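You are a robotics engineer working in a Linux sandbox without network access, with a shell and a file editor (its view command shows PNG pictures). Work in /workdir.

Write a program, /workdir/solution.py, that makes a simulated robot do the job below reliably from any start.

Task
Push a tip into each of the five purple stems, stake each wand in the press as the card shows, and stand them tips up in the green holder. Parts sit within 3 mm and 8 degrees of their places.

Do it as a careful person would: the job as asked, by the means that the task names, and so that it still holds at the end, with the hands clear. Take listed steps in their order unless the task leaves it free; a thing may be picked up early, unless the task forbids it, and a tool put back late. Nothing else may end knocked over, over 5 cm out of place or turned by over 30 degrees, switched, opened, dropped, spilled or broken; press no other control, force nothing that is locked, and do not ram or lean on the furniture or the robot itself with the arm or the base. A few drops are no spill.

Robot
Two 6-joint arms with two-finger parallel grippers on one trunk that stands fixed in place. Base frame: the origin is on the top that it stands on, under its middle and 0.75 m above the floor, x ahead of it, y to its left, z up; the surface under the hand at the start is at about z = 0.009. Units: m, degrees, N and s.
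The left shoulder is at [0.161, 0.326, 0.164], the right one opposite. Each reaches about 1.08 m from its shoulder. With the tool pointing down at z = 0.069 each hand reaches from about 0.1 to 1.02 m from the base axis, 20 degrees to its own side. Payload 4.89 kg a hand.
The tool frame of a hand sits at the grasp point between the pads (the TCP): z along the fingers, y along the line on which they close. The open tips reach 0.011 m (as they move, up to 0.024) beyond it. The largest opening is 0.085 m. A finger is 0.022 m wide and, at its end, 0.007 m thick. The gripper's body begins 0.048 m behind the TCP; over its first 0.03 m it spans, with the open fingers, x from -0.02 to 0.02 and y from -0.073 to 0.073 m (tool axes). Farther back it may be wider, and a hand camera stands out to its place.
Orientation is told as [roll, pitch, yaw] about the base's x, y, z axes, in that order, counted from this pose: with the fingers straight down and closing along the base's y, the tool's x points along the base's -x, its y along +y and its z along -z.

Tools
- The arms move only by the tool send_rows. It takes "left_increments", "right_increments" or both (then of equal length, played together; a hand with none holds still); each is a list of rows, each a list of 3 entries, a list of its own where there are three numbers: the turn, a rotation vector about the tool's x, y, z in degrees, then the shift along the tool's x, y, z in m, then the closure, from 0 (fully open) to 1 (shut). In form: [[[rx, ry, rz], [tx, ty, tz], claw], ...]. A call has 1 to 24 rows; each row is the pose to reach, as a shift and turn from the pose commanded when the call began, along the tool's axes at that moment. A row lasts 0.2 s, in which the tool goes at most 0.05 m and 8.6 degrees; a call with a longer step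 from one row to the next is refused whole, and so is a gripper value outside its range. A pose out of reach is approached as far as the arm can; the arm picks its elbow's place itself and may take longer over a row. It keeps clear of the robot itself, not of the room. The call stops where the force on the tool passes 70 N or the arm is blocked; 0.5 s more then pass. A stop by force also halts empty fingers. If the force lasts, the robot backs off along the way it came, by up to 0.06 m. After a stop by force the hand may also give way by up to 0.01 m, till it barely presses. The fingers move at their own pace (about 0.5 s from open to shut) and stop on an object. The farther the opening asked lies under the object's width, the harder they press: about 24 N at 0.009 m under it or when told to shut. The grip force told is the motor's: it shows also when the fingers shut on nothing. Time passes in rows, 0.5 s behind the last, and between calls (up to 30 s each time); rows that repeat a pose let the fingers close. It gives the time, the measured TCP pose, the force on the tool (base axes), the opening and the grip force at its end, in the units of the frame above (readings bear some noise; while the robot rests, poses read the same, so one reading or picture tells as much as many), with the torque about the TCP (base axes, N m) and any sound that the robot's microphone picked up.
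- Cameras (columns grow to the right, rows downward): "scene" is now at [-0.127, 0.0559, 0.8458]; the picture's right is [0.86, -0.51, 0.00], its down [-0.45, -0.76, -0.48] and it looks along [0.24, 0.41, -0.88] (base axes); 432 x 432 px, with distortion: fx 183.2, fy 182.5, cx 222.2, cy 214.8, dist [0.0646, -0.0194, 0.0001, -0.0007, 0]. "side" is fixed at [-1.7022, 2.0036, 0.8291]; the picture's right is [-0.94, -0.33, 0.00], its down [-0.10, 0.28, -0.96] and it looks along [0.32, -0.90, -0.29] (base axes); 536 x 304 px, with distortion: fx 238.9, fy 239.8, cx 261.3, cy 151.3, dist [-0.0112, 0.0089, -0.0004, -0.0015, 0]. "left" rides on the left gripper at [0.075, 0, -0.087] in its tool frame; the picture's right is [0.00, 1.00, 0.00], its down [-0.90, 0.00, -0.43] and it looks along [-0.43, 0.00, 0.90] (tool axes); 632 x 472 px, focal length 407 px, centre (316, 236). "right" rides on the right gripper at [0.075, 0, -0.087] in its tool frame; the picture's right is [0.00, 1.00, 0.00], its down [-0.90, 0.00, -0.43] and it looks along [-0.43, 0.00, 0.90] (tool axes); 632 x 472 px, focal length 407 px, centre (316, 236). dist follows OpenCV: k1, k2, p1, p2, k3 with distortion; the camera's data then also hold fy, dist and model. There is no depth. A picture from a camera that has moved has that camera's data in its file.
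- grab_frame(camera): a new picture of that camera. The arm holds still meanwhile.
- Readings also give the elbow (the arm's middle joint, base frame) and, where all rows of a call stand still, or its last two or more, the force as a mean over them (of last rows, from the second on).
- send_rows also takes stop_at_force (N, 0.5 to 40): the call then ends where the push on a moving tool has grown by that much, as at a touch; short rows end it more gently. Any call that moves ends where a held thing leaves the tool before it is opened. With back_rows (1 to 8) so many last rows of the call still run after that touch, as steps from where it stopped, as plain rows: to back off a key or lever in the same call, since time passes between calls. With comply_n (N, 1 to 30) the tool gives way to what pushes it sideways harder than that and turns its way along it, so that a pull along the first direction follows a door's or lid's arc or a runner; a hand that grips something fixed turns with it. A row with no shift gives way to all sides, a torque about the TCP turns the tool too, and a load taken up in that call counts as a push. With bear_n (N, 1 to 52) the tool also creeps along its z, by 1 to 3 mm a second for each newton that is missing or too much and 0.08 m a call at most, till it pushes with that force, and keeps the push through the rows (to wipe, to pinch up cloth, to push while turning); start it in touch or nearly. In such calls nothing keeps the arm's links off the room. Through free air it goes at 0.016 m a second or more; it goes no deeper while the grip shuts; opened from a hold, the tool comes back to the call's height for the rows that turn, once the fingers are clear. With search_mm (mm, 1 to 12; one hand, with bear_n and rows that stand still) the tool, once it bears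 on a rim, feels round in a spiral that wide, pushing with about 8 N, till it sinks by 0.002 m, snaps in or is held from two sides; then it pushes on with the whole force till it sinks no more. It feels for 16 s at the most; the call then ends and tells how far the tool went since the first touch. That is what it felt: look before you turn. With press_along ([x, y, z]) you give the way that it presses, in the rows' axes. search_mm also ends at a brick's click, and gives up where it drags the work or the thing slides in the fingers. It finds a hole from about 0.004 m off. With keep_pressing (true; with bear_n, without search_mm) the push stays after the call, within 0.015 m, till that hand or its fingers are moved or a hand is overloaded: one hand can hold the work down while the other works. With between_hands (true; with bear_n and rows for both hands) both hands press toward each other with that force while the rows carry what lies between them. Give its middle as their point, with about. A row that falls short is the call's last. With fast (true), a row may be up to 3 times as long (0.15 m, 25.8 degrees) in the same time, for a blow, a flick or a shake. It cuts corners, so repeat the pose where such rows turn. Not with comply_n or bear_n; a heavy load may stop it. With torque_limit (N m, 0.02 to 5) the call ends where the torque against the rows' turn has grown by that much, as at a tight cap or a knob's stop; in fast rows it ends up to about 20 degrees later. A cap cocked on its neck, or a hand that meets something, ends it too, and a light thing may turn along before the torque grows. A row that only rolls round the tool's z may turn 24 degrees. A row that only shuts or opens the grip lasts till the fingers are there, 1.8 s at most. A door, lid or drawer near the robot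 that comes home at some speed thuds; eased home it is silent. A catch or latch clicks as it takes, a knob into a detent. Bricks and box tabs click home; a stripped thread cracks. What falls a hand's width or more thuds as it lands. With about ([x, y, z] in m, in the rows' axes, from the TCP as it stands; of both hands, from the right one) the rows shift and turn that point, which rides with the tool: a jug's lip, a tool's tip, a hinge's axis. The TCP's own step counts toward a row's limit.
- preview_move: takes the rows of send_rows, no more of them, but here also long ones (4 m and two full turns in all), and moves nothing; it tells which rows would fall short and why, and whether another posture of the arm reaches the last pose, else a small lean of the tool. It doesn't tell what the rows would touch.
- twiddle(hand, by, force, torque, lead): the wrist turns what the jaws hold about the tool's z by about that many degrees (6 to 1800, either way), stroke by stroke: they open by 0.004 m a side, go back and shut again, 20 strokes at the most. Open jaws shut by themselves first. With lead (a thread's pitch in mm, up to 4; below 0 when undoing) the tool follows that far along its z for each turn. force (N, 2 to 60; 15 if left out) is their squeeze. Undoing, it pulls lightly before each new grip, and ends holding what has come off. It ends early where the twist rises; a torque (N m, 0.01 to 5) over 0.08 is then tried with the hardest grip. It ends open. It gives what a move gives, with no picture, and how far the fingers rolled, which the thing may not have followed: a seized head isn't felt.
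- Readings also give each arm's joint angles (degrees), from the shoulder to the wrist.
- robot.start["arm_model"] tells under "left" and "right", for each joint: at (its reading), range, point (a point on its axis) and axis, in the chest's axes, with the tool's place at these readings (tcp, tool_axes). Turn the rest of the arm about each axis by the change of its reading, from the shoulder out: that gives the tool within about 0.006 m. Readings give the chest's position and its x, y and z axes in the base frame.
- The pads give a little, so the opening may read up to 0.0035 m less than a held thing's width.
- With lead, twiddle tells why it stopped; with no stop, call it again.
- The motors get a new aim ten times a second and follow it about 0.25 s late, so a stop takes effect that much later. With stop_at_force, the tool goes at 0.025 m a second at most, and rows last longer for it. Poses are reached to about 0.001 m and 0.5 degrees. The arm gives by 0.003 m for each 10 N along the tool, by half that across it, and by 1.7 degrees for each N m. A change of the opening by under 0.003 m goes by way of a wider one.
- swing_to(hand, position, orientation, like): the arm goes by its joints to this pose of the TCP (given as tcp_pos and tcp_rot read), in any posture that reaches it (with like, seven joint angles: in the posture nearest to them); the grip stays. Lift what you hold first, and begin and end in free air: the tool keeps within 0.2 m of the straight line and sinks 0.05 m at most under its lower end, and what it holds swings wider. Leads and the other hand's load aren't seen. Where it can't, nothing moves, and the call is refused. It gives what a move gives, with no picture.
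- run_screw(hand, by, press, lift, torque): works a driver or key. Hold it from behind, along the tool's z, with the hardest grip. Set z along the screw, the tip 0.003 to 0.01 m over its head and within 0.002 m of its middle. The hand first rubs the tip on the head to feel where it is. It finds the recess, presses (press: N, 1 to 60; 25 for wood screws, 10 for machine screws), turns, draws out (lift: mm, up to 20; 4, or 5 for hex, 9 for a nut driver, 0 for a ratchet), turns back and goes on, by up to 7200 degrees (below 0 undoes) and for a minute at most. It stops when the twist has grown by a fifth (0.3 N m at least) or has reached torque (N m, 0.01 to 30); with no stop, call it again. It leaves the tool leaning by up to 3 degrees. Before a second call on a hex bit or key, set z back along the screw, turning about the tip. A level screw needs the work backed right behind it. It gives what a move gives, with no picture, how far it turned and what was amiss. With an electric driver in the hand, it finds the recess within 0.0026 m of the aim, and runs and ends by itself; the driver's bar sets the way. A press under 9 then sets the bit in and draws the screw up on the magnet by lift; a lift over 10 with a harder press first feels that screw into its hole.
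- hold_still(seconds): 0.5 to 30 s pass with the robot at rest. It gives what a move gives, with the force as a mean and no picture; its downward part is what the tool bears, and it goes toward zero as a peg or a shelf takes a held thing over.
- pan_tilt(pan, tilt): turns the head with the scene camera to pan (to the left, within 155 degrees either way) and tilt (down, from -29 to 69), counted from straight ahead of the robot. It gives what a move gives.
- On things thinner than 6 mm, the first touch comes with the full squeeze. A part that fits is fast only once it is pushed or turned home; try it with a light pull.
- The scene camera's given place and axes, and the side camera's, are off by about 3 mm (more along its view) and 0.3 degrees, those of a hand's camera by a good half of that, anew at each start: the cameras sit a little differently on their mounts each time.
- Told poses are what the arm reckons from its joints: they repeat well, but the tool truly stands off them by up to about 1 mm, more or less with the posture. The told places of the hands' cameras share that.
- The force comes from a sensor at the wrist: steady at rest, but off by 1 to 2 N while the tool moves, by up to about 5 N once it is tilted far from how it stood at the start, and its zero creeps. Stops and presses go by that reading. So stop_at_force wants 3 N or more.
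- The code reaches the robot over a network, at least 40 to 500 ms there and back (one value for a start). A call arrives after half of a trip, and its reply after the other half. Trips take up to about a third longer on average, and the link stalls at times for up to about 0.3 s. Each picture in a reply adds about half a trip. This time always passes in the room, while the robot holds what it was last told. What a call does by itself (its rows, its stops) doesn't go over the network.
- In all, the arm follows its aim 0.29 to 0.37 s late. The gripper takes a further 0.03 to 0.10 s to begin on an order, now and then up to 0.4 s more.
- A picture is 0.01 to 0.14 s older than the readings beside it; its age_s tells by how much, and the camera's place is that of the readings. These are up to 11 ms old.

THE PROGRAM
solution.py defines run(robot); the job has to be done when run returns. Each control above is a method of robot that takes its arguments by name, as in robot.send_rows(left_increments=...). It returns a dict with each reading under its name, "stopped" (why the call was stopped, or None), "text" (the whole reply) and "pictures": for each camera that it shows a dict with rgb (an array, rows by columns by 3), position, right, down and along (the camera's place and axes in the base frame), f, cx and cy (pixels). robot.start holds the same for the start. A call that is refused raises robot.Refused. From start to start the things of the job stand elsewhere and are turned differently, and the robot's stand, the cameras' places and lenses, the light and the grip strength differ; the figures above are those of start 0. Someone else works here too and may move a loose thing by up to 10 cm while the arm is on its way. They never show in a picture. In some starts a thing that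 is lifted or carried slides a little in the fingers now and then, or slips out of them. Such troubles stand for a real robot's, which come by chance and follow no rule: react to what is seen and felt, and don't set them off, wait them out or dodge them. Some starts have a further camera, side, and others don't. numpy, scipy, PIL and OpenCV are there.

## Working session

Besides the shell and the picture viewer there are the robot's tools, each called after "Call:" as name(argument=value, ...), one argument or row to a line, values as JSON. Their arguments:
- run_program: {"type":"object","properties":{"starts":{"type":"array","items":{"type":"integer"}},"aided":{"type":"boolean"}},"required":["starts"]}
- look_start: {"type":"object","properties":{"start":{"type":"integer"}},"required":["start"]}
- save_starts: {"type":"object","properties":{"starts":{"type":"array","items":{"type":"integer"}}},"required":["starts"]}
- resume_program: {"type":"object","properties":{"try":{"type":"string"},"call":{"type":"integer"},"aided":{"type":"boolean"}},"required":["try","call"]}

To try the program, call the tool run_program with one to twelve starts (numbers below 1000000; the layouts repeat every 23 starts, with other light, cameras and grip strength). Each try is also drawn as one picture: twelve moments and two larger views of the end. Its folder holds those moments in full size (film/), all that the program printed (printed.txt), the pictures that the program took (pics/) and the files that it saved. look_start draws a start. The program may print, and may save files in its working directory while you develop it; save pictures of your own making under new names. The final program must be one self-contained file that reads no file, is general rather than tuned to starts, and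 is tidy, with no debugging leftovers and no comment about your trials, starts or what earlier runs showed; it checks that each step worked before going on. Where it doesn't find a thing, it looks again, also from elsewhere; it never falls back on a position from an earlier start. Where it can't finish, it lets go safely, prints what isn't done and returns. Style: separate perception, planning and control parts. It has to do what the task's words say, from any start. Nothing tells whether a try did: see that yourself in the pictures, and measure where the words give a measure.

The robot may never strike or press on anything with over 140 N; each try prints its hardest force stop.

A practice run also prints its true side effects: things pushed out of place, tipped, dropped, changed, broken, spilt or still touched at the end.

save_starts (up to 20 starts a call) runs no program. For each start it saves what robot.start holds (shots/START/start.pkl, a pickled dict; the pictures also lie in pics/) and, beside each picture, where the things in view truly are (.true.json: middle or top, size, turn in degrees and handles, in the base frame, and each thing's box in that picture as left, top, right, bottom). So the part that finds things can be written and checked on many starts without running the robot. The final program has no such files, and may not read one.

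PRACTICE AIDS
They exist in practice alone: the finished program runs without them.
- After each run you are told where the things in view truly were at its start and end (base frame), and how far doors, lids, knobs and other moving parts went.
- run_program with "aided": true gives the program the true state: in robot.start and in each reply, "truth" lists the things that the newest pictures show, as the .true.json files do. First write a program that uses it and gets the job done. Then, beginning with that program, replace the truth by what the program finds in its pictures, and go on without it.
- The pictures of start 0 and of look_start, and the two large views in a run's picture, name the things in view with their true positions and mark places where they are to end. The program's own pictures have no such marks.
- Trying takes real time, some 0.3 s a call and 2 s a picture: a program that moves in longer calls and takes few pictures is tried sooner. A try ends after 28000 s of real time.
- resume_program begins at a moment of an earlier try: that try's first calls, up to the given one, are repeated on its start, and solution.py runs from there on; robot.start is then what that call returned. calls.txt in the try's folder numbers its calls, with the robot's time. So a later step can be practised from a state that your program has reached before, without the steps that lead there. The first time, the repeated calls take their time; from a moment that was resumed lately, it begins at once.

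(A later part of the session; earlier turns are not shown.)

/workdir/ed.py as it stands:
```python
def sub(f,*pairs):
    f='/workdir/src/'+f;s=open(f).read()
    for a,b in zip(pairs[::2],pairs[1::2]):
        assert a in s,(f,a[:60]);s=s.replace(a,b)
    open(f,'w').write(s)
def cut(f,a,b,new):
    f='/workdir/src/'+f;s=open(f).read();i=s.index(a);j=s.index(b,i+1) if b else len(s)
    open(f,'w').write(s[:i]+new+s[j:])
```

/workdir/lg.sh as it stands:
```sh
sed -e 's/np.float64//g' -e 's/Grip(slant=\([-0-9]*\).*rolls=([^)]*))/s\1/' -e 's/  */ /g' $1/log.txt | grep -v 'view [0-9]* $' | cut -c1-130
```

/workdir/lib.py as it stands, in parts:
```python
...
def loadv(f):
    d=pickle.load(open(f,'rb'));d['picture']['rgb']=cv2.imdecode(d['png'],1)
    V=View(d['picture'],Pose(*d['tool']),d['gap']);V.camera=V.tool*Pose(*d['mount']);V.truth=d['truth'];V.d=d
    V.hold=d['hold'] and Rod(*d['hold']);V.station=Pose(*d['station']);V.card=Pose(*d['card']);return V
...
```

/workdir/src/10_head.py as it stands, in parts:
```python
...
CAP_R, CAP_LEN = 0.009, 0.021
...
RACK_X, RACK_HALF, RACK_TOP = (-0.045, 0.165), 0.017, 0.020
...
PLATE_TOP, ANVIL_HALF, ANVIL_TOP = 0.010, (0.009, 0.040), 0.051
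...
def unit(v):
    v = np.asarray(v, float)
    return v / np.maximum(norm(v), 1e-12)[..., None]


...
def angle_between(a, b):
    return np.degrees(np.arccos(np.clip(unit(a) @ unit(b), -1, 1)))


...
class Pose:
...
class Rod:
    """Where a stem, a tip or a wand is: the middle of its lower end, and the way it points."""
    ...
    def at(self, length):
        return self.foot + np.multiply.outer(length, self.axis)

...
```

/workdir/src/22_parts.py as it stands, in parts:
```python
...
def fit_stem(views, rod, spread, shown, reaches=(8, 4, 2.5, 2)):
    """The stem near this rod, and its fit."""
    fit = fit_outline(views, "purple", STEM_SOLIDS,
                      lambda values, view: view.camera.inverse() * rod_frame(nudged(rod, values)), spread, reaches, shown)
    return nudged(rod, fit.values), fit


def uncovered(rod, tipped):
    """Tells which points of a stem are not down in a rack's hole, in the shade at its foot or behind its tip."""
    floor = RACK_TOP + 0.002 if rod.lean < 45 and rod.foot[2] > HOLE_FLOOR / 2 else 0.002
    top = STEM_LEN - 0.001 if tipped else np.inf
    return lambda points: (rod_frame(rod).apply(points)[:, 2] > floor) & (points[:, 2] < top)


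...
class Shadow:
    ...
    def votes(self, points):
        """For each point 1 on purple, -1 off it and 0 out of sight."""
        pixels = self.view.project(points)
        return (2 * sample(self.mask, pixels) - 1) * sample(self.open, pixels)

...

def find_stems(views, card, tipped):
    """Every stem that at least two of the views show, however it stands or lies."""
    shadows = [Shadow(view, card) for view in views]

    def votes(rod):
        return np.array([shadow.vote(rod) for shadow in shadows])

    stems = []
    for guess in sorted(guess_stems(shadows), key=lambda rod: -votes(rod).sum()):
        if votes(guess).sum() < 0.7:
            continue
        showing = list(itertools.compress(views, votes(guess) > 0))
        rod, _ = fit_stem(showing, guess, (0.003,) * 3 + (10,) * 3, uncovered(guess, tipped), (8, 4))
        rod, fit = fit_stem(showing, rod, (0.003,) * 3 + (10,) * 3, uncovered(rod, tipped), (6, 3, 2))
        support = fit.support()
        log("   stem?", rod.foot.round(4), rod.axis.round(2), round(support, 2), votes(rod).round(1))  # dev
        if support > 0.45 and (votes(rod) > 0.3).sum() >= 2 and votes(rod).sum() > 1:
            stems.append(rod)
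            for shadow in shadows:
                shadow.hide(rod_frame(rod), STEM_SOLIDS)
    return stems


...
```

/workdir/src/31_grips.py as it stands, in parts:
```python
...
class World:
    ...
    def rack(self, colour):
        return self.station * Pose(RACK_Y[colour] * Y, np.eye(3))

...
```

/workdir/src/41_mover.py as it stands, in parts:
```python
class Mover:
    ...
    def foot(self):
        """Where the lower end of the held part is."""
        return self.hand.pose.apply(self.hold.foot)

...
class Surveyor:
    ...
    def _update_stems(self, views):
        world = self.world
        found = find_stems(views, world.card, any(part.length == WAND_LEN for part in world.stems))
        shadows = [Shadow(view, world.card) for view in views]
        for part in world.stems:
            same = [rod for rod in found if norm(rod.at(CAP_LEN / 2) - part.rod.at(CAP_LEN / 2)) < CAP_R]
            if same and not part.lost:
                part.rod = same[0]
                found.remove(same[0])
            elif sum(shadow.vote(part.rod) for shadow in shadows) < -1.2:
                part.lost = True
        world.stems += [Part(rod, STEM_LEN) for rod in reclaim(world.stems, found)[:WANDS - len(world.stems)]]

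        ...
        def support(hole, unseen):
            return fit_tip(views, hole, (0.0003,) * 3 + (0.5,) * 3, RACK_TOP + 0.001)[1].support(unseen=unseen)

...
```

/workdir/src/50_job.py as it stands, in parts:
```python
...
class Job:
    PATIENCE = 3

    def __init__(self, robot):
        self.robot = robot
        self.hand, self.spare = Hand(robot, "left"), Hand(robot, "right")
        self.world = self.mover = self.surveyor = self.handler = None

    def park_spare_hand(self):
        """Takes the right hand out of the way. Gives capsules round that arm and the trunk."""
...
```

```bash
cd /workdir && cat > a.py <<'EOF'
from ed import *
sub('41_mover.py','''            if same and not part.lost:
                part.rod = same[0]
                found.remove(same[0])
''','''            if same and not part.lost:
                found.remove(same[0])
''')
sub('22_parts.py','''def find_stems(views, card, tipped):''','''def parallax(views, point):
    """The widest angle between the lines of sight to the point."""
    return max((angle_between(point - a.camera.p, point - b.camera.p) for a in views for b in views), default=0)


def resting_poses(rod, radius):
    """Poses near the rod in which a part of this radius stands or lies flat on the bench, the plate or a rack."""
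    for level in (0, PLATE_TOP, RACK_TOP):
        if rod.lean < 20 and abs(rod.foot[2] - level) < 0.005:
            yield Rod(np.r_[rod.at(0.02)[:2], level], Z)
        if abs(rod.lean - 90) < 12 and abs(rod.at(0.014)[2] - level - radius) < 0.004:
            axis = unit(rod.axis * (1, 1, 0))
            yield Rod(np.r_[rod.at(0.014)[:2], level + radius] - 0.014 * axis, axis)


def find_stems(views, card, tipped):''',
'''        if support > 0.45 and (votes(rod) > 0.3).sum() >= 2 and votes(rod).sum() > 1:
            stems.append(rod)
''','''        if support > 0.45 and votes(rod).sum() > 1 and parallax(list(itertools.compress(views, votes(rod) > 0.3)), rod.foot) > 15:
            for flat in resting_poses(rod, CAP_R):
                flat, fit = fit_stem(showing, flat, (0.002, 0.002, 0.0003, 0, 0, 3), uncovered(flat, tipped), (6, 3, 2))
                rod = flat if fit.support() > support - 0.06 else rod
                log("   flat?", flat.foot.round(4), round(fit.support(), 2))  # dev
            stems.append(rod)
''')
sub('50_job.py','PATIENCE = 3','PATIENCE = 4')
EOF
python3 a.py && cat > x.py <<'EOF'
from lib import *
import lib
def log(*a): print(*a)
lib.log=log
for r in ('020_start4','020_start1'):
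    fs=sorted(glob.glob('runs/%s/v*.pkl'%r));V=[loadv(f) for f in fs[1:6]];last=loadv(fs[7])
    for v in V: v.camera=v.tool*Pose(*last.d['mount'])
    t=time.time();find_stems(V,last.card,False);print(time.time()-t)
EOF
python3 x.py && python3 build.py dev.py
```

```text
   stem? [0.249  0.6961 0.0005] [-0. -0.  1.] 0.95 [1.  1.  0.9 1.  1. ]
   flat? [0.2489 0.696  0.0003] 0.94
   stem? [0.3771 0.7519 0.0002] [-0.  0.  1.] 0.93 [0.9 1.  1.  0.9 0.8]
   flat? [0.377  0.752  0.0001] 0.92
   stem? [0.2147 0.757  0.0003] [ 0. -0.  1.] 0.97 [1.  0.  1.  1.  0.8]
   flat? [0.2148 0.757  0.0001] 0.97
   stem? [0.2518 0.7841 0.0006] [-0.   -0.01  1.  ] 0.98 [1.  0.  1.  0.6 1. ]
   flat? [0.2517 0.7841 0.0002] 0.98
   stem? [0.1654 0.5929 0.0001] [0. 0. 1.] 0.98 [0. 0. 0. 1. 1.]
   flat? [0.1655 0.5929 0.    ] 0.97
1.4749341011047363
   stem? [0.2633 0.7452 0.0007] [-0. -0.  1.] 0.95 [1. 1. 1. 1. 1.]
   flat? [0.2632 0.7451 0.0004] 0.93
   stem? [0.2923 0.6248 0.0005] [-0.  0.  1.] 0.97 [0.8 1.  1.  1.  1. ]
   flat? [0.2922 0.6249 0.0003] 0.97
   stem? [0.4526 0.707  0.0003] [-0. -0.  1.] 0.99 [1.  0.5 1.  0.  1. ]
   flat? [0.4526 0.707  0.0002] 0.99
   stem? [0.4164 0.6249 0.0008] [-0.01 -0.    1.  ] 1.0 [1.  1.  0.  0.2 1. ]
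   flat? [0.4163 0.6248 0.0003] 1.0
   stem? [ 0.1614  0.8133 -0.0001] [0.01 0.   1.  ] 0.98 [0. 0. 1. 1. 0.]
   flat? [ 0.1617  0.8134 -0.    ] 0.97
1.3475170135498047
1936 lines
```

Call:
run_program(
  starts=[2,5,3,7,8,9],
  aided=true,
)

```text
start 2: the program ran to its end; ended at 786 s after 344 calls; force stops 0; side effects: none; picture: runs/028_start2/film.png
truly, at the start (base frame, m): purple stem middle [0.33, 0.285, 0.027], turned -170.0 degrees; purple stem middle [0.314, 0.306, 0.009], turned -72.0 degrees; purple stem middle [0.267, 0.454, 0.027], turned 0.0 degrees; purple stem middle [0.154, 0.337, 0.009], turned 107.0 degrees; purple stem middle [0.36, 0.492, 0.009], turned 178.0 degrees; batch press air lever middle [0.486, -0.13, 0.044], turned to 0.0 degrees (shut 90.0, open 0.0); staking card middle [0.575, 0.294, 0.12], turned -90.0 degrees; second light switch rocker middle [0.686, 0.337, 0.443], turned to 7.0 degrees (shut -7.0, open 7.0); light switch rocker middle [0.686, 0.364, 0.443], turned to 7.0 degrees (shut -7.0, open 7.0); batch press trigger middle [0.213, 0.073, 0.035], slid to -0.0 (shut 0.0, open 0.003)
truly, at the end (base frame, m): purple stem middle [0.394, 0.355, 0.038], turned -156.0 degrees; purple stem middle [0.226, -0.215, 0.038], turned -159.0 degrees; purple stem middle [0.268, -0.215, 0.038], turned -90.0 degrees; purple stem middle [0.352, -0.215, 0.038], turned -17.0 degrees; purple stem middle [0.31, -0.215, 0.038], turned 176.0 degrees; doe foot tip middle [0.352, -0.215, 0.073], turned -62.0 degrees; doe foot tip middle [0.31, -0.215, 0.073], turned 14.0 degrees; doe foot tip middle [0.268, -0.215, 0.073], turned 1.0 degrees; batch press air lever middle [0.486, -0.13, 0.044], turned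 to 0.0 degrees (shut 90.0, open 0.0)
truly, parts that move: batch press air lever turns from 90 (shut) to 0 (open) degrees: 0 at the start, 0 to 0 on the way, 0 at the end; second light switch rocker turns from -7 (shut) to 7 (open) degrees: 7 at the start, 7 to 7 on the way, 7 at the end; light switch rocker turns from -7 (shut) to 7 (open) degrees: 7 at the start, 7 to 7 on the way, 7 at the end; batch press trigger slides from 0 (shut) to 3 (open) mm: -0 at the start, -0 to 2.8 on the way, -0 at the end; right staking pin slides from 0 (shut) to 6 (open) mm: -0 at the start, -0 to 4.9 on the way, -0 at the end; left staking pin slides from 0 (shut) to 6 (open) mm: -0 at the start, -0 to 4.9 on the way, -0 at the end
Setback: a stem isn't where it should be.
Setback: no tip is within reach.
Setback: no tip is within reach.
Setback: no tip is within reach.
Setback: no tip is within reach.
Stopping: there is no free way.
Not done: of five stems, 1 lack a tip, 1 aren't staked and 1 don't stand in the green holder.

start 5: the program ran to its end; ended at 930 s after 399 calls; force stops 0; side effects: none; picture: runs/028_start5/film.png
truly, at the start (base frame, m): purple stem middle [0.443, 0.454, 0.027], turned 11.0 degrees; purple stem middle [0.225, 0.316, 0.027], turned 94.0 degrees; purple stem middle [0.484, 0.321, 0.027], turned -90.0 degrees; purple stem middle [0.331, 0.258, 0.027], turned -59.0 degrees; purple stem middle [0.444, 0.32, 0.027], turned 72.0 degrees; batch press trigger middle [0.213, 0.073, 0.035], slid to -0.0 (shut 0.0, open 0.003); batch press air lever middle [0.486, -0.13, 0.044], turned to 0.0 degrees (shut 90.0, open 0.0); staking card middle [0.594, 0.295, 0.12], turned -90.0 degrees; second light switch rocker middle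 [0.686, 0.337, 0.443], turned to 7.0 degrees (shut -7.0, open 7.0)
truly, at the end (base frame, m): purple stem middle [0.352, -0.215, 0.038], turned -52.0 degrees; purple stem middle [0.269, -0.215, 0.038], turned 54.0 degrees; purple stem middle [0.226, -0.215, 0.038], turned -162.0 degrees; purple stem middle [0.31, -0.215, 0.038], turned -146.0 degrees; purple stem middle [0.394, 0.355, 0.038], turned 71.0 degrees; doe foot tip middle [0.352, -0.215, 0.073], turned -17.0 degrees; doe foot tip middle [0.31, -0.215, 0.073], turned 23.0 degrees; doe foot tip middle [0.269, -0.215, 0.073], turned 14.0 degrees; doe foot tip middle [0.226, -0.215, 0.073], turned -53.0 degrees; batch press air lever middle [0.486, -0.13, 0.044], turned to 0.0 degrees (shut 90.0, open 0.0); batch press trigger middle [0.213, 0.073, 0.035], slid to -0.0 (shut 0.0, open 0.003)
truly, parts that move: batch press trigger slides from 0 (shut) to 3 (open) mm: -0 at the start, -0 to 2.7 on the way, -0 at the end; batch press air lever turns from 90 (shut) to 0 (open) degrees: 0 at the start, 0 to 0 on the way, 0 at the end; second light switch rocker turns from -7 (shut) to 7 (open) degrees: 7 at the start, 7 to 7 on the way, 7 at the end; light switch rocker turns from -7 (shut) to 7 (open) degrees: 7 at the start, 7 to 7 on the way, 7 at the end; right staking pin slides from 0 (shut) to 6 (open) mm: -0 at the start, -0 to 6 on the way, -0 at the end; left staking pin slides from 0 (shut) to 6 (open) mm: -0 at the start, -0 to 6 on the way, -0 at the end
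Setback: the arm was blocked.
Setback: the arm was blocked.
Setback: the arm was blocked.
Setback: no tip is within reach.
Setback: no tip is within reach.
Setback: no tip is within reach.
Setback: no tip is within reach.
Setback: a stem isn't where it should be.
Not done: of five stems, 1 lack a tip, 1 aren't staked and 1 don't stand in the green holder.

start 3: the program ran to its end; ended at 1400 s after 523 calls; force stops 0; side effects: none; picture: runs/028_start3/film.png
truly, at the start (base frame, m): purple stem middle [0.167, 0.729, 0.027], turned 151.0 degrees; purple stem middle [0.152, 0.78, 0.027], turned -61.0 degrees; purple stem middle [0.369, 0.833, 0.027], turned -158.0 degrees; purple stem middle [0.202, 0.738, 0.027], turned -96.0 degrees; doe foot tip middle [0.226, 0.775, 0.028], turned 90.0 degrees; doe foot tip middle [0.268, 0.775, 0.028], turned 90.0 degrees; doe foot tip middle [0.31, 0.775, 0.028], turned 90.0 degrees; batch press air lever middle [0.486, 0.22, 0.044], turned to 0.0 degrees (shut 90.0, open 0.0)
truly, at the end (base frame, m): purple stem middle [0.227, 0.135, 0.038], turned 17.0 degrees; purple stem middle [0.309, 0.135, 0.038], turned -54.0 degrees; purple stem middle [0.352, 0.135, 0.038], turned 166.0 degrees; purple stem middle [0.268, 0.135, 0.038], turned 106.0 degrees; doe foot tip middle [0.352, 0.135, 0.073], turned -29.0 degrees; doe foot tip middle [0.309, 0.135, 0.073], turned -12.0 degrees; doe foot tip middle [0.268, 0.135, 0.073], turned -6.0 degrees; doe foot tip middle [0.227, 0.135, 0.073], turned -14.0 degrees; batch press air lever middle [0.486, 0.22, 0.044], turned to 0.0 degrees (shut 90.0, open 0.0); batch press trigger middle [0.213, 0.423, 0.035], slid to -0.0 (shut 0.0, open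 0.003)
truly, parts that move: batch press air lever turns from 90 (shut) to 0 (open) degrees: 0 at the start, 0 to 0 on the way, 0 at the end; light switch rocker turns from -7 (shut) to 7 (open) degrees: 7 at the start, 7 to 7 on the way, 7 at the end; second light switch rocker turns from -7 (shut) to 7 (open) degrees: 7 at the start, 7 to 7 on the way, 7 at the end; batch press trigger slides from 0 (shut) to 3 (open) mm: -0 at the start, -0 to 2.8 on the way, -0 at the end; left staking pin slides from 0 (shut) to 6 (open) mm: -0 at the start, -0 to 4.9 on the way, -0 at the end; right staking pin slides from 0 (shut) to 6 (open) mm: -0 at the start, -0 to 4.9 on the way, -0 at the end
Setback: the part slipped out of the fingers.
Setback: no tip is within reach.
Setback: no tip is within reach.
Setback: no tip is within reach.
Setback: no tip is within reach.
Not done: of five stems, 1 lack a tip, 1 aren't staked and 1 don't stand in the green holder.

start 7: the program ran to its end; ended at 776 s after 373 calls; force stops 0; side effects: none; picture: runs/028_start7/film.png
truly, at the start (base frame, m): purple stem middle [0.341, 0.767, 0.027], turned 75.0 degrees; purple stem middle [0.167, 0.585, 0.027], turned -52.0 degrees; purple stem middle [0.369, 0.625, 0.027], turned 92.0 degrees; purple stem middle [0.447, 0.626, 0.027], turned 137.0 degrees; purple stem middle [0.387, 0.582, 0.027], turned 159.0 degrees; doe foot tip middle [0.226, 0.725, 0.028], turned 90.0 degrees; doe foot tip middle [0.268, 0.725, 0.028], turned 90.0 degrees; doe foot tip middle [0.31, 0.725, 0.028], turned 90.0 degrees; doe foot tip middle [0.352, 0.725, 0.028], turned 90.0 degrees; doe foot tip middle [0.394, 0.725, 0.028], turned 90.0 degrees; batch press air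 lever middle [0.486, 0.17, 0.044], turned to 0.0 degrees (shut 90.0, open 0.0)
truly, at the end (base frame, m): purple stem middle [0.268, 0.085, 0.038], turned -40.0 degrees; purple stem middle [0.352, 0.085, 0.038], turned 73.0 degrees; purple stem middle [0.226, 0.085, 0.038], turned -16.0 degrees; purple stem middle [0.31, 0.085, 0.038], turned 35.0 degrees; purple stem middle [0.422, 0.202, 0.012], turned -62.0 degrees; doe foot tip middle [0.352, 0.085, 0.073], turned -100.0 degrees; doe foot tip middle [0.454, 0.216, 0.015], turned -70.0 degrees; doe foot tip middle [0.31, 0.085, 0.073], turned -21.0 degrees; doe foot tip middle [0.268, 0.085, 0.073], turned -9.0 degrees; doe foot tip middle [0.226, 0.085, 0.073], turned -17.0 degrees; batch press air lever middle [0.486, 0.17, 0.044], turned to -0.0 degrees (shut 90.0, open 0.0); batch press trigger middle [0.213, 0.373, 0.035], slid to -0.0 (shut 0.0, open 0.003)
truly, parts that move: batch press air lever turns from 90 (shut) to 0 (open) degrees: 0 at the start, 0 to 0 on the way, -0 at the end; batch press trigger slides from 0 (shut) to 3 (open) mm: -0 at the start, -0 to 2.8 on the way, -0 at the end; second light switch rocker turns from -7 (shut) to 7 (open) degrees: 7 at the start, 7 to 7 on the way, 7 at the end; left staking pin slides from 0 (shut) to 6 (open) mm: -0 at the start, -0 to 4.9 on the way, -0 at the end; light switch rocker turns from -7 (shut) to 7 (open) degrees: 7 at the start, 7 to 7 on the way, 7 at the end; right staking pin slides from 0 (shut) to 6 (open) mm: -0 at the start, -0 to 5 on the way, -0 at the end
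Setback: a stem isn't where it should be.
Setback: the part slipped out of the fingers.
Setback: the part slipped out of the fingers.
Setback: no grip reaches a stem.
Setback: no grip reaches a stem.
Not done: of five stems, 0 lack a tip, 0 aren't staked and 1 don't stand in the green holder.

start 8: the program ran to its end; ended at 740 s after 328 calls; force stops 0; side effects: none; picture: runs/028_start8/film.png
truly, at the start (base frame, m): purple stem middle [0.198, 0.873, 0.027], turned 96.0 degrees; purple stem middle [0.151, 0.692, 0.027], turned -111.0 degrees; purple stem middle [0.157, 0.863, 0.027], turned 15.0 degrees; doe foot tip middle [0.226, 0.825, 0.028], turned 90.0 degrees; doe foot tip middle [0.268, 0.825, 0.028], turned 90.0 degrees; doe foot tip middle [0.31, 0.825, 0.028], turned 90.0 degrees; doe foot tip middle [0.352, 0.825, 0.028], turned 90.0 degrees; doe foot tip middle [0.394, 0.825, 0.028], turned 90.0 degrees; batch press air lever middle [0.486, 0.27, 0.044], turned to 0.0 degrees (shut 90.0, open 0.0)
truly, at the end (base frame, m): purple stem middle [0.226, 0.185, 0.038], turned 17.0 degrees; purple stem middle [0.352, 0.185, 0.038], turned 98.0 degrees; purple stem middle [0.309, 0.185, 0.038], turned 90.0 degrees; purple stem middle [0.268, 0.185, 0.038], turned -110.0 degrees; doe foot tip middle [0.352, 0.185, 0.073], turned -45.0 degrees; doe foot tip middle [0.309, 0.185, 0.073], turned -32.0 degrees; doe foot tip middle [0.268, 0.185, 0.073], turned -3.0 degrees; doe foot tip middle [0.226, 0.185, 0.073], turned 43.0 degrees; batch press air lever middle [0.486, 0.27, 0.044], turned to 0.0 degrees (shut 90.0, open 0.0); batch press trigger middle [0.213, 0.473, 0.035], slid to -0.0 (shut 0.0, open 0.003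)
truly, parts that move: batch press air lever turns from 90 (shut) to 0 (open) degrees: 0 at the start, 0 to 0 on the way, 0 at the end; batch press trigger slides from 0 (shut) to 3 (open) mm: -0 at the start, -0 to 2.7 on the way, -0 at the end; second light switch rocker turns from -7 (shut) to 7 (open) degrees: 7 at the start, 7 to 7 on the way, 7 at the end; light switch rocker turns from -7 (shut) to 7 (open) degrees: 7 at the start, 7 to 7 on the way, 7 at the end; left staking pin slides from 0 (shut) to 6 (open) mm: -0 at the start, -0 to 4.9 on the way, -0 at the end; right staking pin slides from 0 (shut) to 6 (open) mm: -0 at the start, -0 to 4.9 on the way, -0 at the end
Setback: a stem isn't where it should be.
Setback: no grip reaches a stem.
Setback: no grip reaches a stem.
Setback: no grip reaches a stem.
Not done: of five stems, 1 lack a tip, 1 aren't staked and 1 don't stand in the green holder.

start 9: the program ran to its end; ended at 1548 s after 602 calls; force stops 0; side effects: none; picture: runs/028_start9/film.png
truly, at the start (base frame, m): purple stem middle [0.358, 0.639, 0.027], turned -144.0 degrees; purple stem middle [0.448, 0.78, 0.027], turned -158.0 degrees; doe foot tip middle [0.352, 0.775, 0.028], turned 90.0 degrees; doe foot tip middle [0.394, 0.775, 0.028], turned 90.0 degrees; batch press air lever middle [0.486, 0.22, 0.044], turned to 0.0 degrees (shut 90.0, open 0.0); staking card middle [0.606, 0.628, 0.12], turned -91.0 degrees; second light switch rocker middle [0.686, 0.687, 0.443], turned to 7.0 degrees (shut -7.0, open 7.0); light switch rocker middle [0.686, 0.714, 0.443], turned to 7.0 degrees (shut -7.0, open 7.0)
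truly, at the end (base frame, m): purple stem middle [0.31, 0.135, 0.038], turned 125.0 degrees; purple stem middle [0.226, 0.135, 0.038], turned -73.0 degrees; purple stem middle [0.195, 0.641, 0.009], turned -21.0 degrees; purple stem middle [0.268, 0.135, 0.038], turned 141.0 degrees; doe foot tip middle [0.31, 0.135, 0.073], turned -1.0 degrees; doe foot tip middle [0.268, 0.135, 0.073], turned 28.0 degrees; doe foot tip middle [0.226, 0.135, 0.073], turned 2.0 degrees; batch press air lever middle [0.486, 0.22, 0.044], turned to 0.0 degrees (shut 90.0, open 0.0); batch press trigger middle [0.213, 0.423, 0.035], slid to -0.0 (shut 0.0, open 0.003)
truly, parts that move: batch press air lever turns from 90 (shut) to 0 (open) degrees: 0 at the start, 0 to 0 on the way, 0 at the end; second light switch rocker turns from -7 (shut) to 7 (open) degrees: 7 at the start, 7 to 7 on the way, 7 at the end; light switch rocker turns from -7 (shut) to 7 (open) degrees: 7 at the start, 7 to 7 on the way, 7 at the end; batch press trigger slides from 0 (shut) to 3 (open) mm: -0 at the start, -0 to 2.8 on the way, -0 at the end; left staking pin slides from 0 (shut) to 6 (open) mm: -0 at the start, -0 to 4.9 on the way, -0 at the end; right staking pin slides from 0 (shut) to 6 (open) mm: -0 at the start, -0 to 4.9 on the way, -0 at the end
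Setback: the part slipped out of the fingers.
Setback: a stem isn't where it should be.
Setback: the part slipped out of the fingers.
Setback: no grip reaches a stem.
Setback: the part slipped out of the fingers.
Setback: the part slipped out of the fingers.
Setback: the part slipped out of the fingers.
Setback: the part slipped out of the fingers.
Setback: the part slipped out of the fingers.
Setback: the part slipped out of the fingers.
Not done: of five stems, 2 lack a tip, 2 aren't staked and 2 don't stand in the green holder.
```

```bash
cd /workdir; for s in 2 5 3; do echo "=== $s"; ./lg.sh runs/028_start$s | grep -v -e ' line ' -e 'flat?' | grep -B7 -A3 -e PRINT -e SLIDE -e STOP -e THUD | head -70; done
```

```text
=== 2
 219.5 shift yellow [-0.04 -0.24 0. ] 0.7
 224.7 down False [-0.36 0.15 -0.2 ] [-1.1 -1.8 -1.9]
 228.2 refit [-0.38 -0.14 0.28] [1. 1. 1.] 109
 228.2 pick [0.226 0.425 0.014] [0. 0. 1.] s30 -> [0.226 0.355 0.059] 1.05
 241.1 gap 0.0056 [-0.65 0.08 0.27] 26.2
 245.8 view 110 TRUE held off [0.1 0.5 0.1] tilt 0/0
 245.8 refit [0. 0. 0.] [0. 1. 1.] 13
 245.8 PRINT Setback: a stem isn't where it should be.
 286.6 stem? [0.2683 0.3552 0.012 ] [0. 0. 1.] 1.0 [0.9 0.9]
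 286.6 stem? [0.3102 0.3547 0.0125] [-0.01 0.01 1. ] 0.99 [1. 1.]
 286.6 stem? [0.2255 0.3545 0.0113] [0.01 0. 1. ] 0.99 [0.8 0.8]
--
 415.6 pick [0.394 0.425 0.014] [0. 0. 1.] s0 -> [0.352 0.355 0.059] 0.08
 424.6 gap 0.0056 [-0.62 0.57 -0.4 ] 25.8
 429.3 view 182 TRUE held off [ 0.4 0.2 -0.3] tilt 1/0
 429.3 refit [-0.22 0.22 0. ] [1. 1. 1.] 45
 433.7 view 185 TRUE held off [-0. 0.3 -0.2] tilt 1/0
 436.4 push False [-0.1 -0.18 2.72] [-0.2 -0.5 1.8] 
 439.6 home False [ 0.66 0.08 -1.38] [-0.2 -0.7 10.9] heard: snap
 444.0 PRINT Setback: no tip is within reach.
 444.0 PRINT Setback: no tip is within reach.
 444.0 PRINT Setback: no tip is within reach.
 444.0 PRINT Setback: no tip is within reach.
 444.0 pick [0.351 0.355 0.011] [0. 0. 1.] s65 -> [0.196 0.085 0.047] 1.19
 450.7 refit [ 0.45 -0.54 0. ] [0.95 0.83 1. ] 42
 456.6 gap 0.018 [-0.41 0.61 -0.5 ] 27.4
--
 761.1 refit [-0.49 -0.51 0. ] [0.83 0.61 1. ] 104
 766.7 gap 0.0184 [-0.58 0.4 -0.25] 27.5
 776.0 view 338 TRUE held off [-0.6 -0.4 0.2] tilt 1/0
 776.0 held [-0.04 0.06 -0.03] 0.0 0.44 59
 776.0 shift green [0.19 0.42 0. ] 0.78
 782.6 down False [-0.1 -0.18 0.12] [ 0. -0.5 1.5]
 786.1 refit [-0.16 0.35 0. ] [0.85 1. 1. ] 27
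 786.1 PRINT Stopping: there is no free way.
 786.1 PRINT Not done: of five stems, 1 lack a tip, 1 aren't staked and 1 don't stand in the green holder.
=== 5
 200.6 held [-0.01 -0.43 -0.02] 0.1 0.84 25
 200.6 shift yellow [ 0.25 0.05 -0. ] 0.81
 206.0 down False [ 0.67 0.06 -0.08] [ 0.1 -1.7 -1.1]
 209.5 refit [0.91 0.03 0. ] [1. 1. 1.] 39
 209.5 pick [0.225 0.316 0. ] [0. 0. 1.] s-30 -> [0.31 0.355 0.013] 1.36
 221.8 refit [-0.26 0.6 0. ] [0.92 1. 1. ] 90
 227.8 gap 0.0056 [-0.07 -0.12 0.07] 23.1
 231.7 STOP None [ 0.7 -0.6 -1.2] [-0.08338102 -0.04039312 0.06143222] ["left hand out of reach, approached as far as the arm can:
 231.7 PRINT Setback: the arm was blocked.
 232.8 STOP None [ 0.2 -0.8 -1.1] [ 0.0001 0.0001 -0.0299] ["left hand out of reach, approached as far as the arm can: row 1 (row 
 232.8 pick [0.225 0.317 0. ] [0. 0. 1.] s-30 -> [0.31 0.355 0.013] 1.24
 241.2 refit [-0.33 -0.12 0. ] [0.92 1. 1. ] 90
 247.2 gap 0.0056 [ 0.26 -0.2 0.37] 23.8
 251.2 STOP None [ 0.5 -1.7 -1. ] [-0.08338102 -0.04049312 0.06153222] ["left hand out of reach, approached as far as the arm can:
 251.2 PRINT Setback: the arm was blocked.
 252.2 STOP None [ 0.7 -1.6 -1. ] [ 0.00006791 0.00013204 -0.02999997] ["left hand out of reach, approached as far as the arm can:
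 252.2 pick [0.224 0.316 0. ] [0. 0. 1.] s-30 -> [0.31 0.355 0.013] 1.25
 260.4 refit [-0.26 0.35 0. ] [0.96 1. 1. ] 90
 266.4 gap 0.0053 [ 0.12 -0.35 -0.03] 23.3
 270.1 STOP None [-0.2 -0.8 -1.8] [-0.08358102 -0.03999312 0.05833222] ["left hand out of reach, approached as far as the arm can:
 270.1 PRINT Setback: the arm was blocked.
 271.1 STOP None [ 0.2 -0.9 -1.2] [ 0.00013621 0.00016446 -0.03009986] ["left hand out of reach, approached as far as the arm can:
 271.1 pick [0.224 0.317 0. ] [0. 0. 1.] s-30 -> [0.31 0.355 0.013] 1.28
 279.4 refit [-0.33 0.67 0. ] [0.89 1. 1. ] 90
 285.4 gap 0.0053 [-0.25 0.29 0.27] 22.7
--
 460.2 view 188 TRUE held off [-0.2 -0.3 0.6] tilt 0/0
 460.2 refit [ 0.2 -0.4 0. ] [1. 1. 1.] 45
 464.8 view 191 TRUE held off [-0.4 0.1 0.3] tilt 0/0
 467.6 push False [0.43 0.29 3.3 ] [ 0.6 -0.3 1.6] 
 471.2 home True [ 0.83 0.19 -1.2 ] [0.3 0.6 2.2] heard: snap
 474.7 pick [0.394 0.425 0.014] [0. 0. 1.] s0 -> [0.351 0.355 0.059] 0.08
 483.7 gap 0.0053 [ 0.03 -0.29 -0.74] 22.6
 488.5 view 202 TRUE held off [ 1.9 -1.3 1.9] tilt 8/0 SLIDE
 488.5 refit [ 0.46 -0.46 0. ] [1. 1. 1.] 45
 493.1 view 205 TRUE held off [ 1.9 -0.6 1.9] tilt 8/0 SLIDE
 496.0 push False [ 0.37 -0.25 3.1 ] [0.4 0. 0.7] 
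 499.2 home False [ 1.21 -0.09 -3.2 ] [ 0.1 -0.5 5.4] heard: snap
 503.2 PRINT Setback: no tip is within reach.
 503.2 PRINT Setback: no tip is within reach.
 503.2 PRINT Setback: no tip is within reach.
 503.2 PRINT Setback: no tip is within reach.
 503.2 pick [0.352 0.355 0.011] [0. 0. 1.] s65 -> [0.197 0.085 0.047] 1.31
 509.8 refit [ 0.42 -0.13 0. ] [0.98 0.92 1. ] 42
 515.6 gap 0.018 [ 0.39 -0.23 -0.66] 25.0
--
 834.8 refit [-1.17 -3.46 0. ] [0.89 0.78 1. ] 103
 834.8 shift press [-0.32 0.26 0. ] 1.0
 834.8 at stop [-0.85 -3.73 -0. ] 4.4
 844.0 strike True [ 1.32 -0.57 -3.28] [-1.6 -0.8 1.8] heard: click
 844.0 view 360 batch=0.0027 right=0.0049 left =0.0049
 846.7 pick [0.198 0.081 0.046] [1. 0.08 0. ] s50 -> [ 0.352 -0.215 0.016] 1.61
 850.7 refit [-0.17 -1.09 0. ] [0.07 0.1 1. ] 100
 850.7 PRINT Setback: a stem isn't where it should be.
 862.8 stem? [0.2099 0.0874 0.0505] [-0.23 -0.06 -0.97] 0.31 [ 1. -0.]
 872.2 stem? [0.198 0.0873 0.0461] [ 1. -0.04 0. ] 0.87 [1. 1. 1.]
 872.2 pick [0.198 0.087 0.046] [ 1. -0.04 0. ] s50 -> [ 0.352 -0.215 0.016] 1.77
--
 907.5 down True [0.26 0.06 3.25] [-0.1 0.1 1.1]
 913.7 down False [0.97 0.21 0.68] [-0.4 -0.2 1.1]
 917.2 refit [0.04 0.36 0. ] [1. 1. 1.] 27
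 929.8 stem? [ 0.3104 -0.2148 0.0117] [-0. -0. 1.] 1.0 [0.7 0.8]
 929.8 stem? [ 0.2688 -0.2148 0.0115] [-0.01 -0. 1. ] 1.0 [0.7 0.9]
 929.8 stem? [ 0.226 -0.2152 0.0109] [-0.01 -0.01 1. ] 0.97 [0.7 0.8]
 929.8 stem? [ 0.3521 -0.2144 0.0118] [-0. -0.01 1. ] 0.96 [0.7 0.7]
 929.8 PRINT Not done: of five stems, 1 lack a tip, 1 aren't staked and 1 don't stand in the green holder.
=== 3
 185.1 view 81 TRUE held off [0.6 0.2 0.3] tilt 0/0
 185.1 held [ 0.09 -0.17 0.04] 0.0 0.96 46
 185.1 shift yellow [-0.07 -0.51 -0. ] 0.84
 190.4 down False [0.09 0.2 0.03] [ 0.4 -0.2 0.6]
 193.9 refit [-0.06 -0.44 0. ] [0.98 1. 1. ] 43
 193.9 pick [0.226 0.775 0.014] [0. 0. 1.] s0 -> [0.226 0.705 0.059] 0.06
 205.3 gap 0.0053 [2.31 1.27 0.36] 39.2
 207.5 STOP stopped in row 6 (left hand): the held thing left the tool; the commanded pose is now the measured one [ 0. -0.7 0.1] 
 207.5 PRINT Setback: the part slipped out of the fingers.
 219.8 stem? [0.2245 0.6993 0.0104] [0.06 0.27 0.96] 0.82 [1. 1.]
 219.8 stem? [0.2681 0.6972 0.025 ] [0.03 0.53 0.85] 0.42 [0.9 0.7]
 226.7 stem? [0.2676 0.7046 0.0106] [-0. -0.01 1. ] 0.98 [0.8 0.8 1. ]
--
 694.6 view 238 TRUE held off [0.6 0.4 0.4] tilt 0/0
 694.6 refit [0.19 0.54 0. ] [1. 1. 1.] 44
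 697.0 view 240 TRUE held off [ 0.6 -0.1 0.6] tilt 0/0
 700.0 push False [ 0.22 -0.15 2.7 ] [ 0. -0.5 2.8] 
 703.3 home False [ 0.41 0.7 -1.4 ] [-0.9 -0.5 11. ] heard: snap
 707.7 pick [0.31 0.775 0.014] [0. 0. 1.] s0 -> [0.268 0.704 0.059] 0.07
 716.6 gap 0.0048 [0.51 0.03 0.46] 38.8
 721.4 view 251 TRUE held off [-2.2 -0.1 0.4] tilt 12/0 SLIDE
 721.4 refit [0.01 0.71 0. ] [1. 1. 1.] 43
 723.8 view 253 TRUE held off [-2.2 -1. 0.4] tilt 12/0 SLIDE
 726.8 push False [0.17 0.12 3.4 ] [-0.5 0.3 3. ] 
 730.1 home False [ 0.15 0.29 -1.4 ] [ 0.1 -0.2 11.3] heard: snap
 734.5 pick [0.352 0.775 0.014] [0. 0. 1.] s0 -> [0.31 0.704 0.059] 0.07
--
 761.5 pick [0.394 0.775 0.014] [0. 0. 1.] s0 -> [0.352 0.704 0.059] 0.06
 770.4 gap 0.0055 [ 0.61 -0.21 0.86] 40.0
 775.2 view 277 TRUE held off [ 0.3 -0.1 0.2] tilt 0/0
 775.2 refit [0.14 0.44 0. ] [1. 1. 1.] 44
 777.7 view 279 TRUE held off [ 0.8 0.3 -0.2] tilt 0/0
 780.7 push False [ 0.42 -0.1 3.1 ] [-0.4 0.5 3.2] 
 783.9 home False [ 0.12 0.47 -1.3 ] [ 0.1 -0.3 11.4] heard: snap
 788.4 PRINT Setback: no tip is within reach.
 799.1 stem? [0.2682 0.7035 0.0102] [-0.01 0.07 1. ] 0.96 [0.9 0.8]
 799.1 stem? [0.2246 0.7 0.0103] [0.06 0.27 0.96] 0.94 [1. 1.]
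 806.0 stem? [0.2257 0.7028 0.0106] [0.02 0.14 0.99] 0.84 [0.7 0.8 0.3]
--
 928.8 stem? [0.3524 0.7051 0.0111] [-0. 0. 1.] 0.99 [0.8 0.7 0.8]
1026.3 ends [(4.59), (4.6)]
1026.3 tip? [0.2428 0.2802 0.0665] [0.03 0.99 0.1 ] 0.72
1036.6 ends [(3.66), (5.53)]
1036.6 tip? [0.2065 0.5018 0.0198] [-0.87 0.39 -0.32] 0.81
1063.8 ends [(1.88), (4.66)]
1063.8 tip? [0.4298 0.1459 0.0048] [-1. 0.02 -0.03] 0.85
1063.8 PRINT Setback: no tip is within reach.
1063.8 PRINT Setback: no tip is within reach.
1063.8 PRINT Setback: no tip is within reach.
1063.8 pick [0.352 0.705 0.011] [0. 0. 1.] s65 -> [0.196 0.435 0.047] 1.36
1075.8 refit [ 0.94 -0.82 0. ] [1. 1. 1.] 42
1081.8 gap 0.0185 [ 0.33 -0.3 0.84] 41.7
--
1377.3 shift green [-0.46 0.34 0. ] 0.6
1382.1 down False [-0.12 -0.36 0.14] [ 0.3 -0.3 2.5]
1385.6 refit [-1.15 -0. 0. ] [1. 1. 1.] 32
1400.0 stem? [0.3094 0.1348 0.0108] [-0. 0. 1.] 1.0 [0.8 0.8]
1400.0 stem? [0.3517 0.1347 0.011 ] [-0. -0. 1.] 0.99 [0.8 0.8]
1400.0 stem? [0.2679 0.1352 0.0111] [-0.01 -0.01 1. ] 0.96 [0.7 0.8]
1400.0 stem? [0.2267 0.1351 0.011 ] [-0.01 -0.01 1. ] 0.99 [0.6 0.8]
1400.0 PRINT Not done: of five stems, 1 lack a tip, 1 aren't staked and 1 don't stand in the green holder.
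```

```bash
cd /workdir && for s in 7 8 9; do echo "=== $s"; ./lg.sh runs/028_start$s | grep -v -e ' line ' -e 'flat?' -e 'stem?' -e ' ends ' | grep -B4 -A1 -e PRINT -e SLIDE -e THUD | cut -c1-110| head -70; done; grep -h "STOP None" runs/028_start5/log.txt | head -2
```

```text
=== 7
 46.8 calibrated [ 0.2497 0.6549 -0.0002] 0.96 [ 1.06 0.03 -0.15]
 46.8 calibrated [ 0.2497 0.6549 -0.0002] 0.96 [ 1.02 -0.05 -0.14]
 46.8 pick [0.16 0.582 0.001] [0.35 0.14 0.93] s15 -> [0.226 0.655 0.012] 0.39
 57.2 refit [-0.02 0.13 0. ] [0.65 0. 0. ] 34
 57.2 PRINT Setback: a stem isn't where it should be.
 68.1 pick [0.167 0.585 0. ] [0. 0. 1.] s-15 -> [0.226 0.655 0.012] 1.04
--
 225.8 home False [ 0.02 1.1 -2. ] [ 0.4 -0.7 7.7] heard: snap
 230.1 pick [0.268 0.725 0.014] [0. 0. 1.] s0 -> [0.268 0.655 0.059] 0.07
 238.4 gap 0.0057 [ 0.03 -0.18 0.08] 22.8
 240.8 STOP stopped in row 6 (left hand): the held thing left the tool; the commanded pose is now the measured
 240.8 PRINT Setback: the part slipped out of the fingers.
 251.7 pick [0.268 0.725 0.014] [0. 0. 1.] s0 -> [0.268 0.655 0.059] 0.06
--
 634.9 view 310 batch=0.0027 right=0.0047 left =0.0047
 637.3 pick [0.199 0.387 0.045] [ 1. -0.03 0. ] s55 -> [0.352 0.085 0.015] 1.67
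 641.3 refit [ 0.08 -1.17 0. ] [0.79 0.57 1. ] 105
 646.7 gap 0.0182 [-0.06 0.12 -0.1 ] 24.3
 659.1 THUD
 659.1 STOP stopped in row 20 (left hand): the held thing left the tool; the commanded pose is now the measure
 659.1 PRINT Setback: the part slipped out of the fingers.
 681.0 PRINT Setback: no grip reaches a stem.
 681.0 PRINT Setback: no grip reaches a stem.
 681.0 pick [0.226 0.655 0.011] [0. 0. 1.] s65 -> [0.196 0.385 0.047] 1.4
--
 754.1 held [0.04 0.03 0.02] 0.1 0.6 75
 754.1 shift green [0.37 0.43 0. ] 0.69
 760.7 down False [-0.59 -0.06 -0.53] [ 1.6 -3. 2.1]
 764.1 refit [0.15 0.5 0. ] [1. 1. 1.] 31
 776.0 PRINT Not done: of five stems, 0 lack a tip, 0 aren't staked and 1 don't stand in the green holder.
=== 8
 46.1 calibrated [ 0.2499 0.7549 -0.0002] 0.97 [-0.04 -0.86 -1.67]
 46.1 calibrated [ 0.25 0.7549 -0.0002] 0.97 [-0.08 -0.96 -1.67]
 95.8 pick [0.199 0.87 0.008] [-0.03 -0.4 0.92] s0 -> [0.226 0.755 0.012] 0.14
 104.8 refit [0.67 2.71 0. ] [0.67 0.35 0.22] 39
 104.8 PRINT Setback: a stem isn't where it should be.
 172.9 pick [0.151 0.692 0. ] [0. 0. 1.] s0 -> [0.226 0.755 0.012] 0.1
--
 282.9 held [ 0.11 -0.12 0.04] 0.0 0.93 44
 282.9 shift yellow [ 0.13 -0.13 -0. ] 0.86
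 288.5 down False [ 0.38 0.38 -0.41] [-1. -0.2 0.7]
 292.0 refit [0.72 0.72 0. ] [1. 1. 1.] 44
 292.0 PRINT Setback: no grip reaches a stem.
 292.0 PRINT Setback: no grip reaches a stem.
 292.0 PRINT Setback: no grip reaches a stem.
 292.0 pick [0.226 0.825 0.014] [0. 0. 1.] s0 -> [0.226 0.755 0.059] 0.05
--
 717.9 held [ 0.06 -0.25 0.04] 0.3 0.65 74
 717.9 shift green [ 0.17 0.35 -0. ] 0.58
 722.7 down False [-0.17 -0.11 0.03] [-0.6 -2.6 1.6]
 726.3 refit [-0.43 -0.01 0. ] [0.9 1. 1. ] 30
 739.8 PRINT Not done: of five stems, 1 lack a tip, 1 aren't staked and 1 don't stand in the green holder.
=== 9
 154.7 pick [0.154 0.699 0. ] [0. 0. 1.] s0 -> [0.352 0.705 0.012] 0.11
 158.7 refit [ 0.3 -0.22 0. ] [0.96 1. 1. ] 51
 164.3 gap 0.0055 [0.47 0.04 0.15] 20.2
 168.8 STOP stopped in row 9 (left hand): the held thing left the tool; the commanded pose is now the measured
 168.8 PRINT Setback: the part slipped out of the fingers.
 179.6 pick [ 0.177 0.623 -0.006] [0.17 0.45 0.88] s15 -> [0.352 0.705 0.012] 0.51
 187.2 refit [ 0.63 -0.05 0. ] [0. 0. 0.] 31
 187.2 PRINT Setback: a stem isn't where it should be.
 204.5 pick [0.184 0.634 0.009] [-0.67 -0.75 0. ] s-105 -> [0.127 0.707 0.01 ] 2.14
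 215.4 refit [0.13 0. 0. ] [1. 1. 1.] 127
 220.8 gap 0.0047 [-1.67 -0.94 0.75] 19.0
 224.8 STOP stopped in row 7 (left hand): the held thing left the tool; the commanded pose is now the measured
 224.8 PRINT Setback: the part slipped out of the fingers.
 235.9 pick [ 0.273 0.831 -0. ] [0. 0. 1.] s0 -> [0.352 0.705 0.012] 0.07
--
 254.8 held [-0.02 -0.02 -0.01] 0.0 0.98 44
 254.8 shift yellow [ 0. -0.01 0. ] 0.77
 259.9 down False [0.15 0.06 0.2 ] [-1. -0.3 0.5]
 263.3 refit [-0.02 0.25 0. ] [1. 1. 1.] 45
 263.3 PRINT Setback: no grip reaches a stem.
 263.3 pick [0.226 0.775 0.013] [0. 0. 1.] s0 -> [0.225 0.704 0.058] 0.06
 274.9 gap 0.0055 [-0.6 -0.35 -0.66] 20.3
 277.1 STOP stopped in row 6 (left hand): the held thing left the tool; the commanded pose is now the measured
 277.1 PRINT Setback: the part slipped out of the fingers.
 295.2 tip? [0.2248 0.7718 0.0308] [ 0.01 -0.03 1. ] 0.82
 295.2 pick [0.225 0.772 0.017] [ 0.01 -0.03 1. ] s0 -> [0.225 0.704 0.058] 0.06
 307.3 gap 0.0055 [ 0.33 0.17 -0.27] 19.8
 309.3 STOP stopped in row 6 (left hand): the held thing left the tool; the commanded pose is now the measured
 309.3 PRINT Setback: the part slipped out of the fingers.
 327.7 tip? [0.225 0.7723 0.0302] [-0.01 -0.06 -1. ] 0.78
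--
 363.5 tip? [0.225 0.7725 0.0304] [-0.01 -0.03 -1. ] 0.91
 394.9 pick [0.226 0.775 0.013] [0. 0. 1.] s0 -> [0.225 0.704 0.058] 0.07
 406.9 gap 0.0053 [ 0.8 -0.15 -0.26] 20.1
 409.1 STOP stopped in row 6 (left hand): the held thing left the tool; the commanded pose is now the measured
 409.1 PRINT Setback: the part slipped out of the fingers.
 427.5 tip? [0.2246 0.772 0.0297] [ 0.01 -0.02 -1. ] 0.85
 463.2 tip? [0.2248 0.7719 0.0303] [ 0.02 -0.01 -1. ] 0.88
 493.0 pick [0.226 0.775 0.013] [0. 0. 1.] s0 -> [0.225 0.704 0.058] 0.07
 504.2 gap 0.0053 [ 0.6 0.25 -0.66] 19.6
 506.3 STOP stopped in row 6 (left hand): the held thing left the tool; the commanded pose is now the measured
 506.3 PRINT Setback: the part slipped out of the fingers.
 518.1 tip? [0.2247 0.7715 0.0298] [-0.01 -0.02 -1. ] 0.85
--
 624.3 home False [-0.24 -0.07 -4. ] [ 0. -0.1 3.2] heard: snap
 627.7 pick [0.31 0.775 0.013] [0. 0. 1.] s0 -> [0.31 0.704 0.058] 0.06
 636.2 gap 0.0053 [ 1.6 -0.47 0.84] 19.7
 638.3 STOP stopped in row 6 (left hand): the held thing left the tool; the commanded pose is now the measured
 638.3 PRINT Setback: the part slipped out of the fingers.
 655.8 tip? [0.3081 0.7712 0.0283] [-0.04 -0.02 1. ] 0.84
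--
 733.9 tip? [0.2248 0.7719 0.0301] [ 0. 0.03 -1. ] 0.91
 760.3 tip? [0.5504 0.7606 0.0318] [ 0.15 0.64 -0.75] 0.8
 773.8 pick [0.309 0.772 0.014] [-0.04 -0.02 1. ] s0 -> [0.31 0.704 0.058] 0.08
 790.1 gap 0.0055 [ 0.25 -0.25 0.73] 2.5
 792.1 PRINT Setback: the part slipped out of the fingers.
 803.2 tip? [0.3074 0.7709 0.0289] [ 0.03 -0.04 -1. ] 0.81
--
1530.4 down False [ 0.04 0.29 -0.2 ] [-0.5 -0.8 -0.1]
1533.8 refit [-0.54 0.86 0. ] [1. 1. 1.] 35
1547.7 tip? [0.2923 0.1524 0.0761] [-0.05 -0.48 -0.88] 0.61
1547.7 tip? [0.2338 0.0715 0.0793] [ 0.35 -0.76 -0.56] 0.89
1547.7 PRINT Not done: of five stems, 2 lack a tip, 2 aren't staked and 2 don't stand in the green holder.
 231.7 STOP None [ 0.7 -0.6 -1.2] [-0.08338102 -0.04039312  0.06143222] ["left hand out of reach, approached as far as the arm can: row 4 (row 4: the arm would meet the robot's body; short by 0.031 m and 0.0 degrees)"]
 232.8 STOP None [ 0.2 -0.8 -1.1] [ 0.0001  0.0001 -0.0299] ["left hand out of reach, approached as far as the arm can: row 1 (row 1: the arm would meet the robot's body; short by 0.01 m and 0.0 degrees)"]
```

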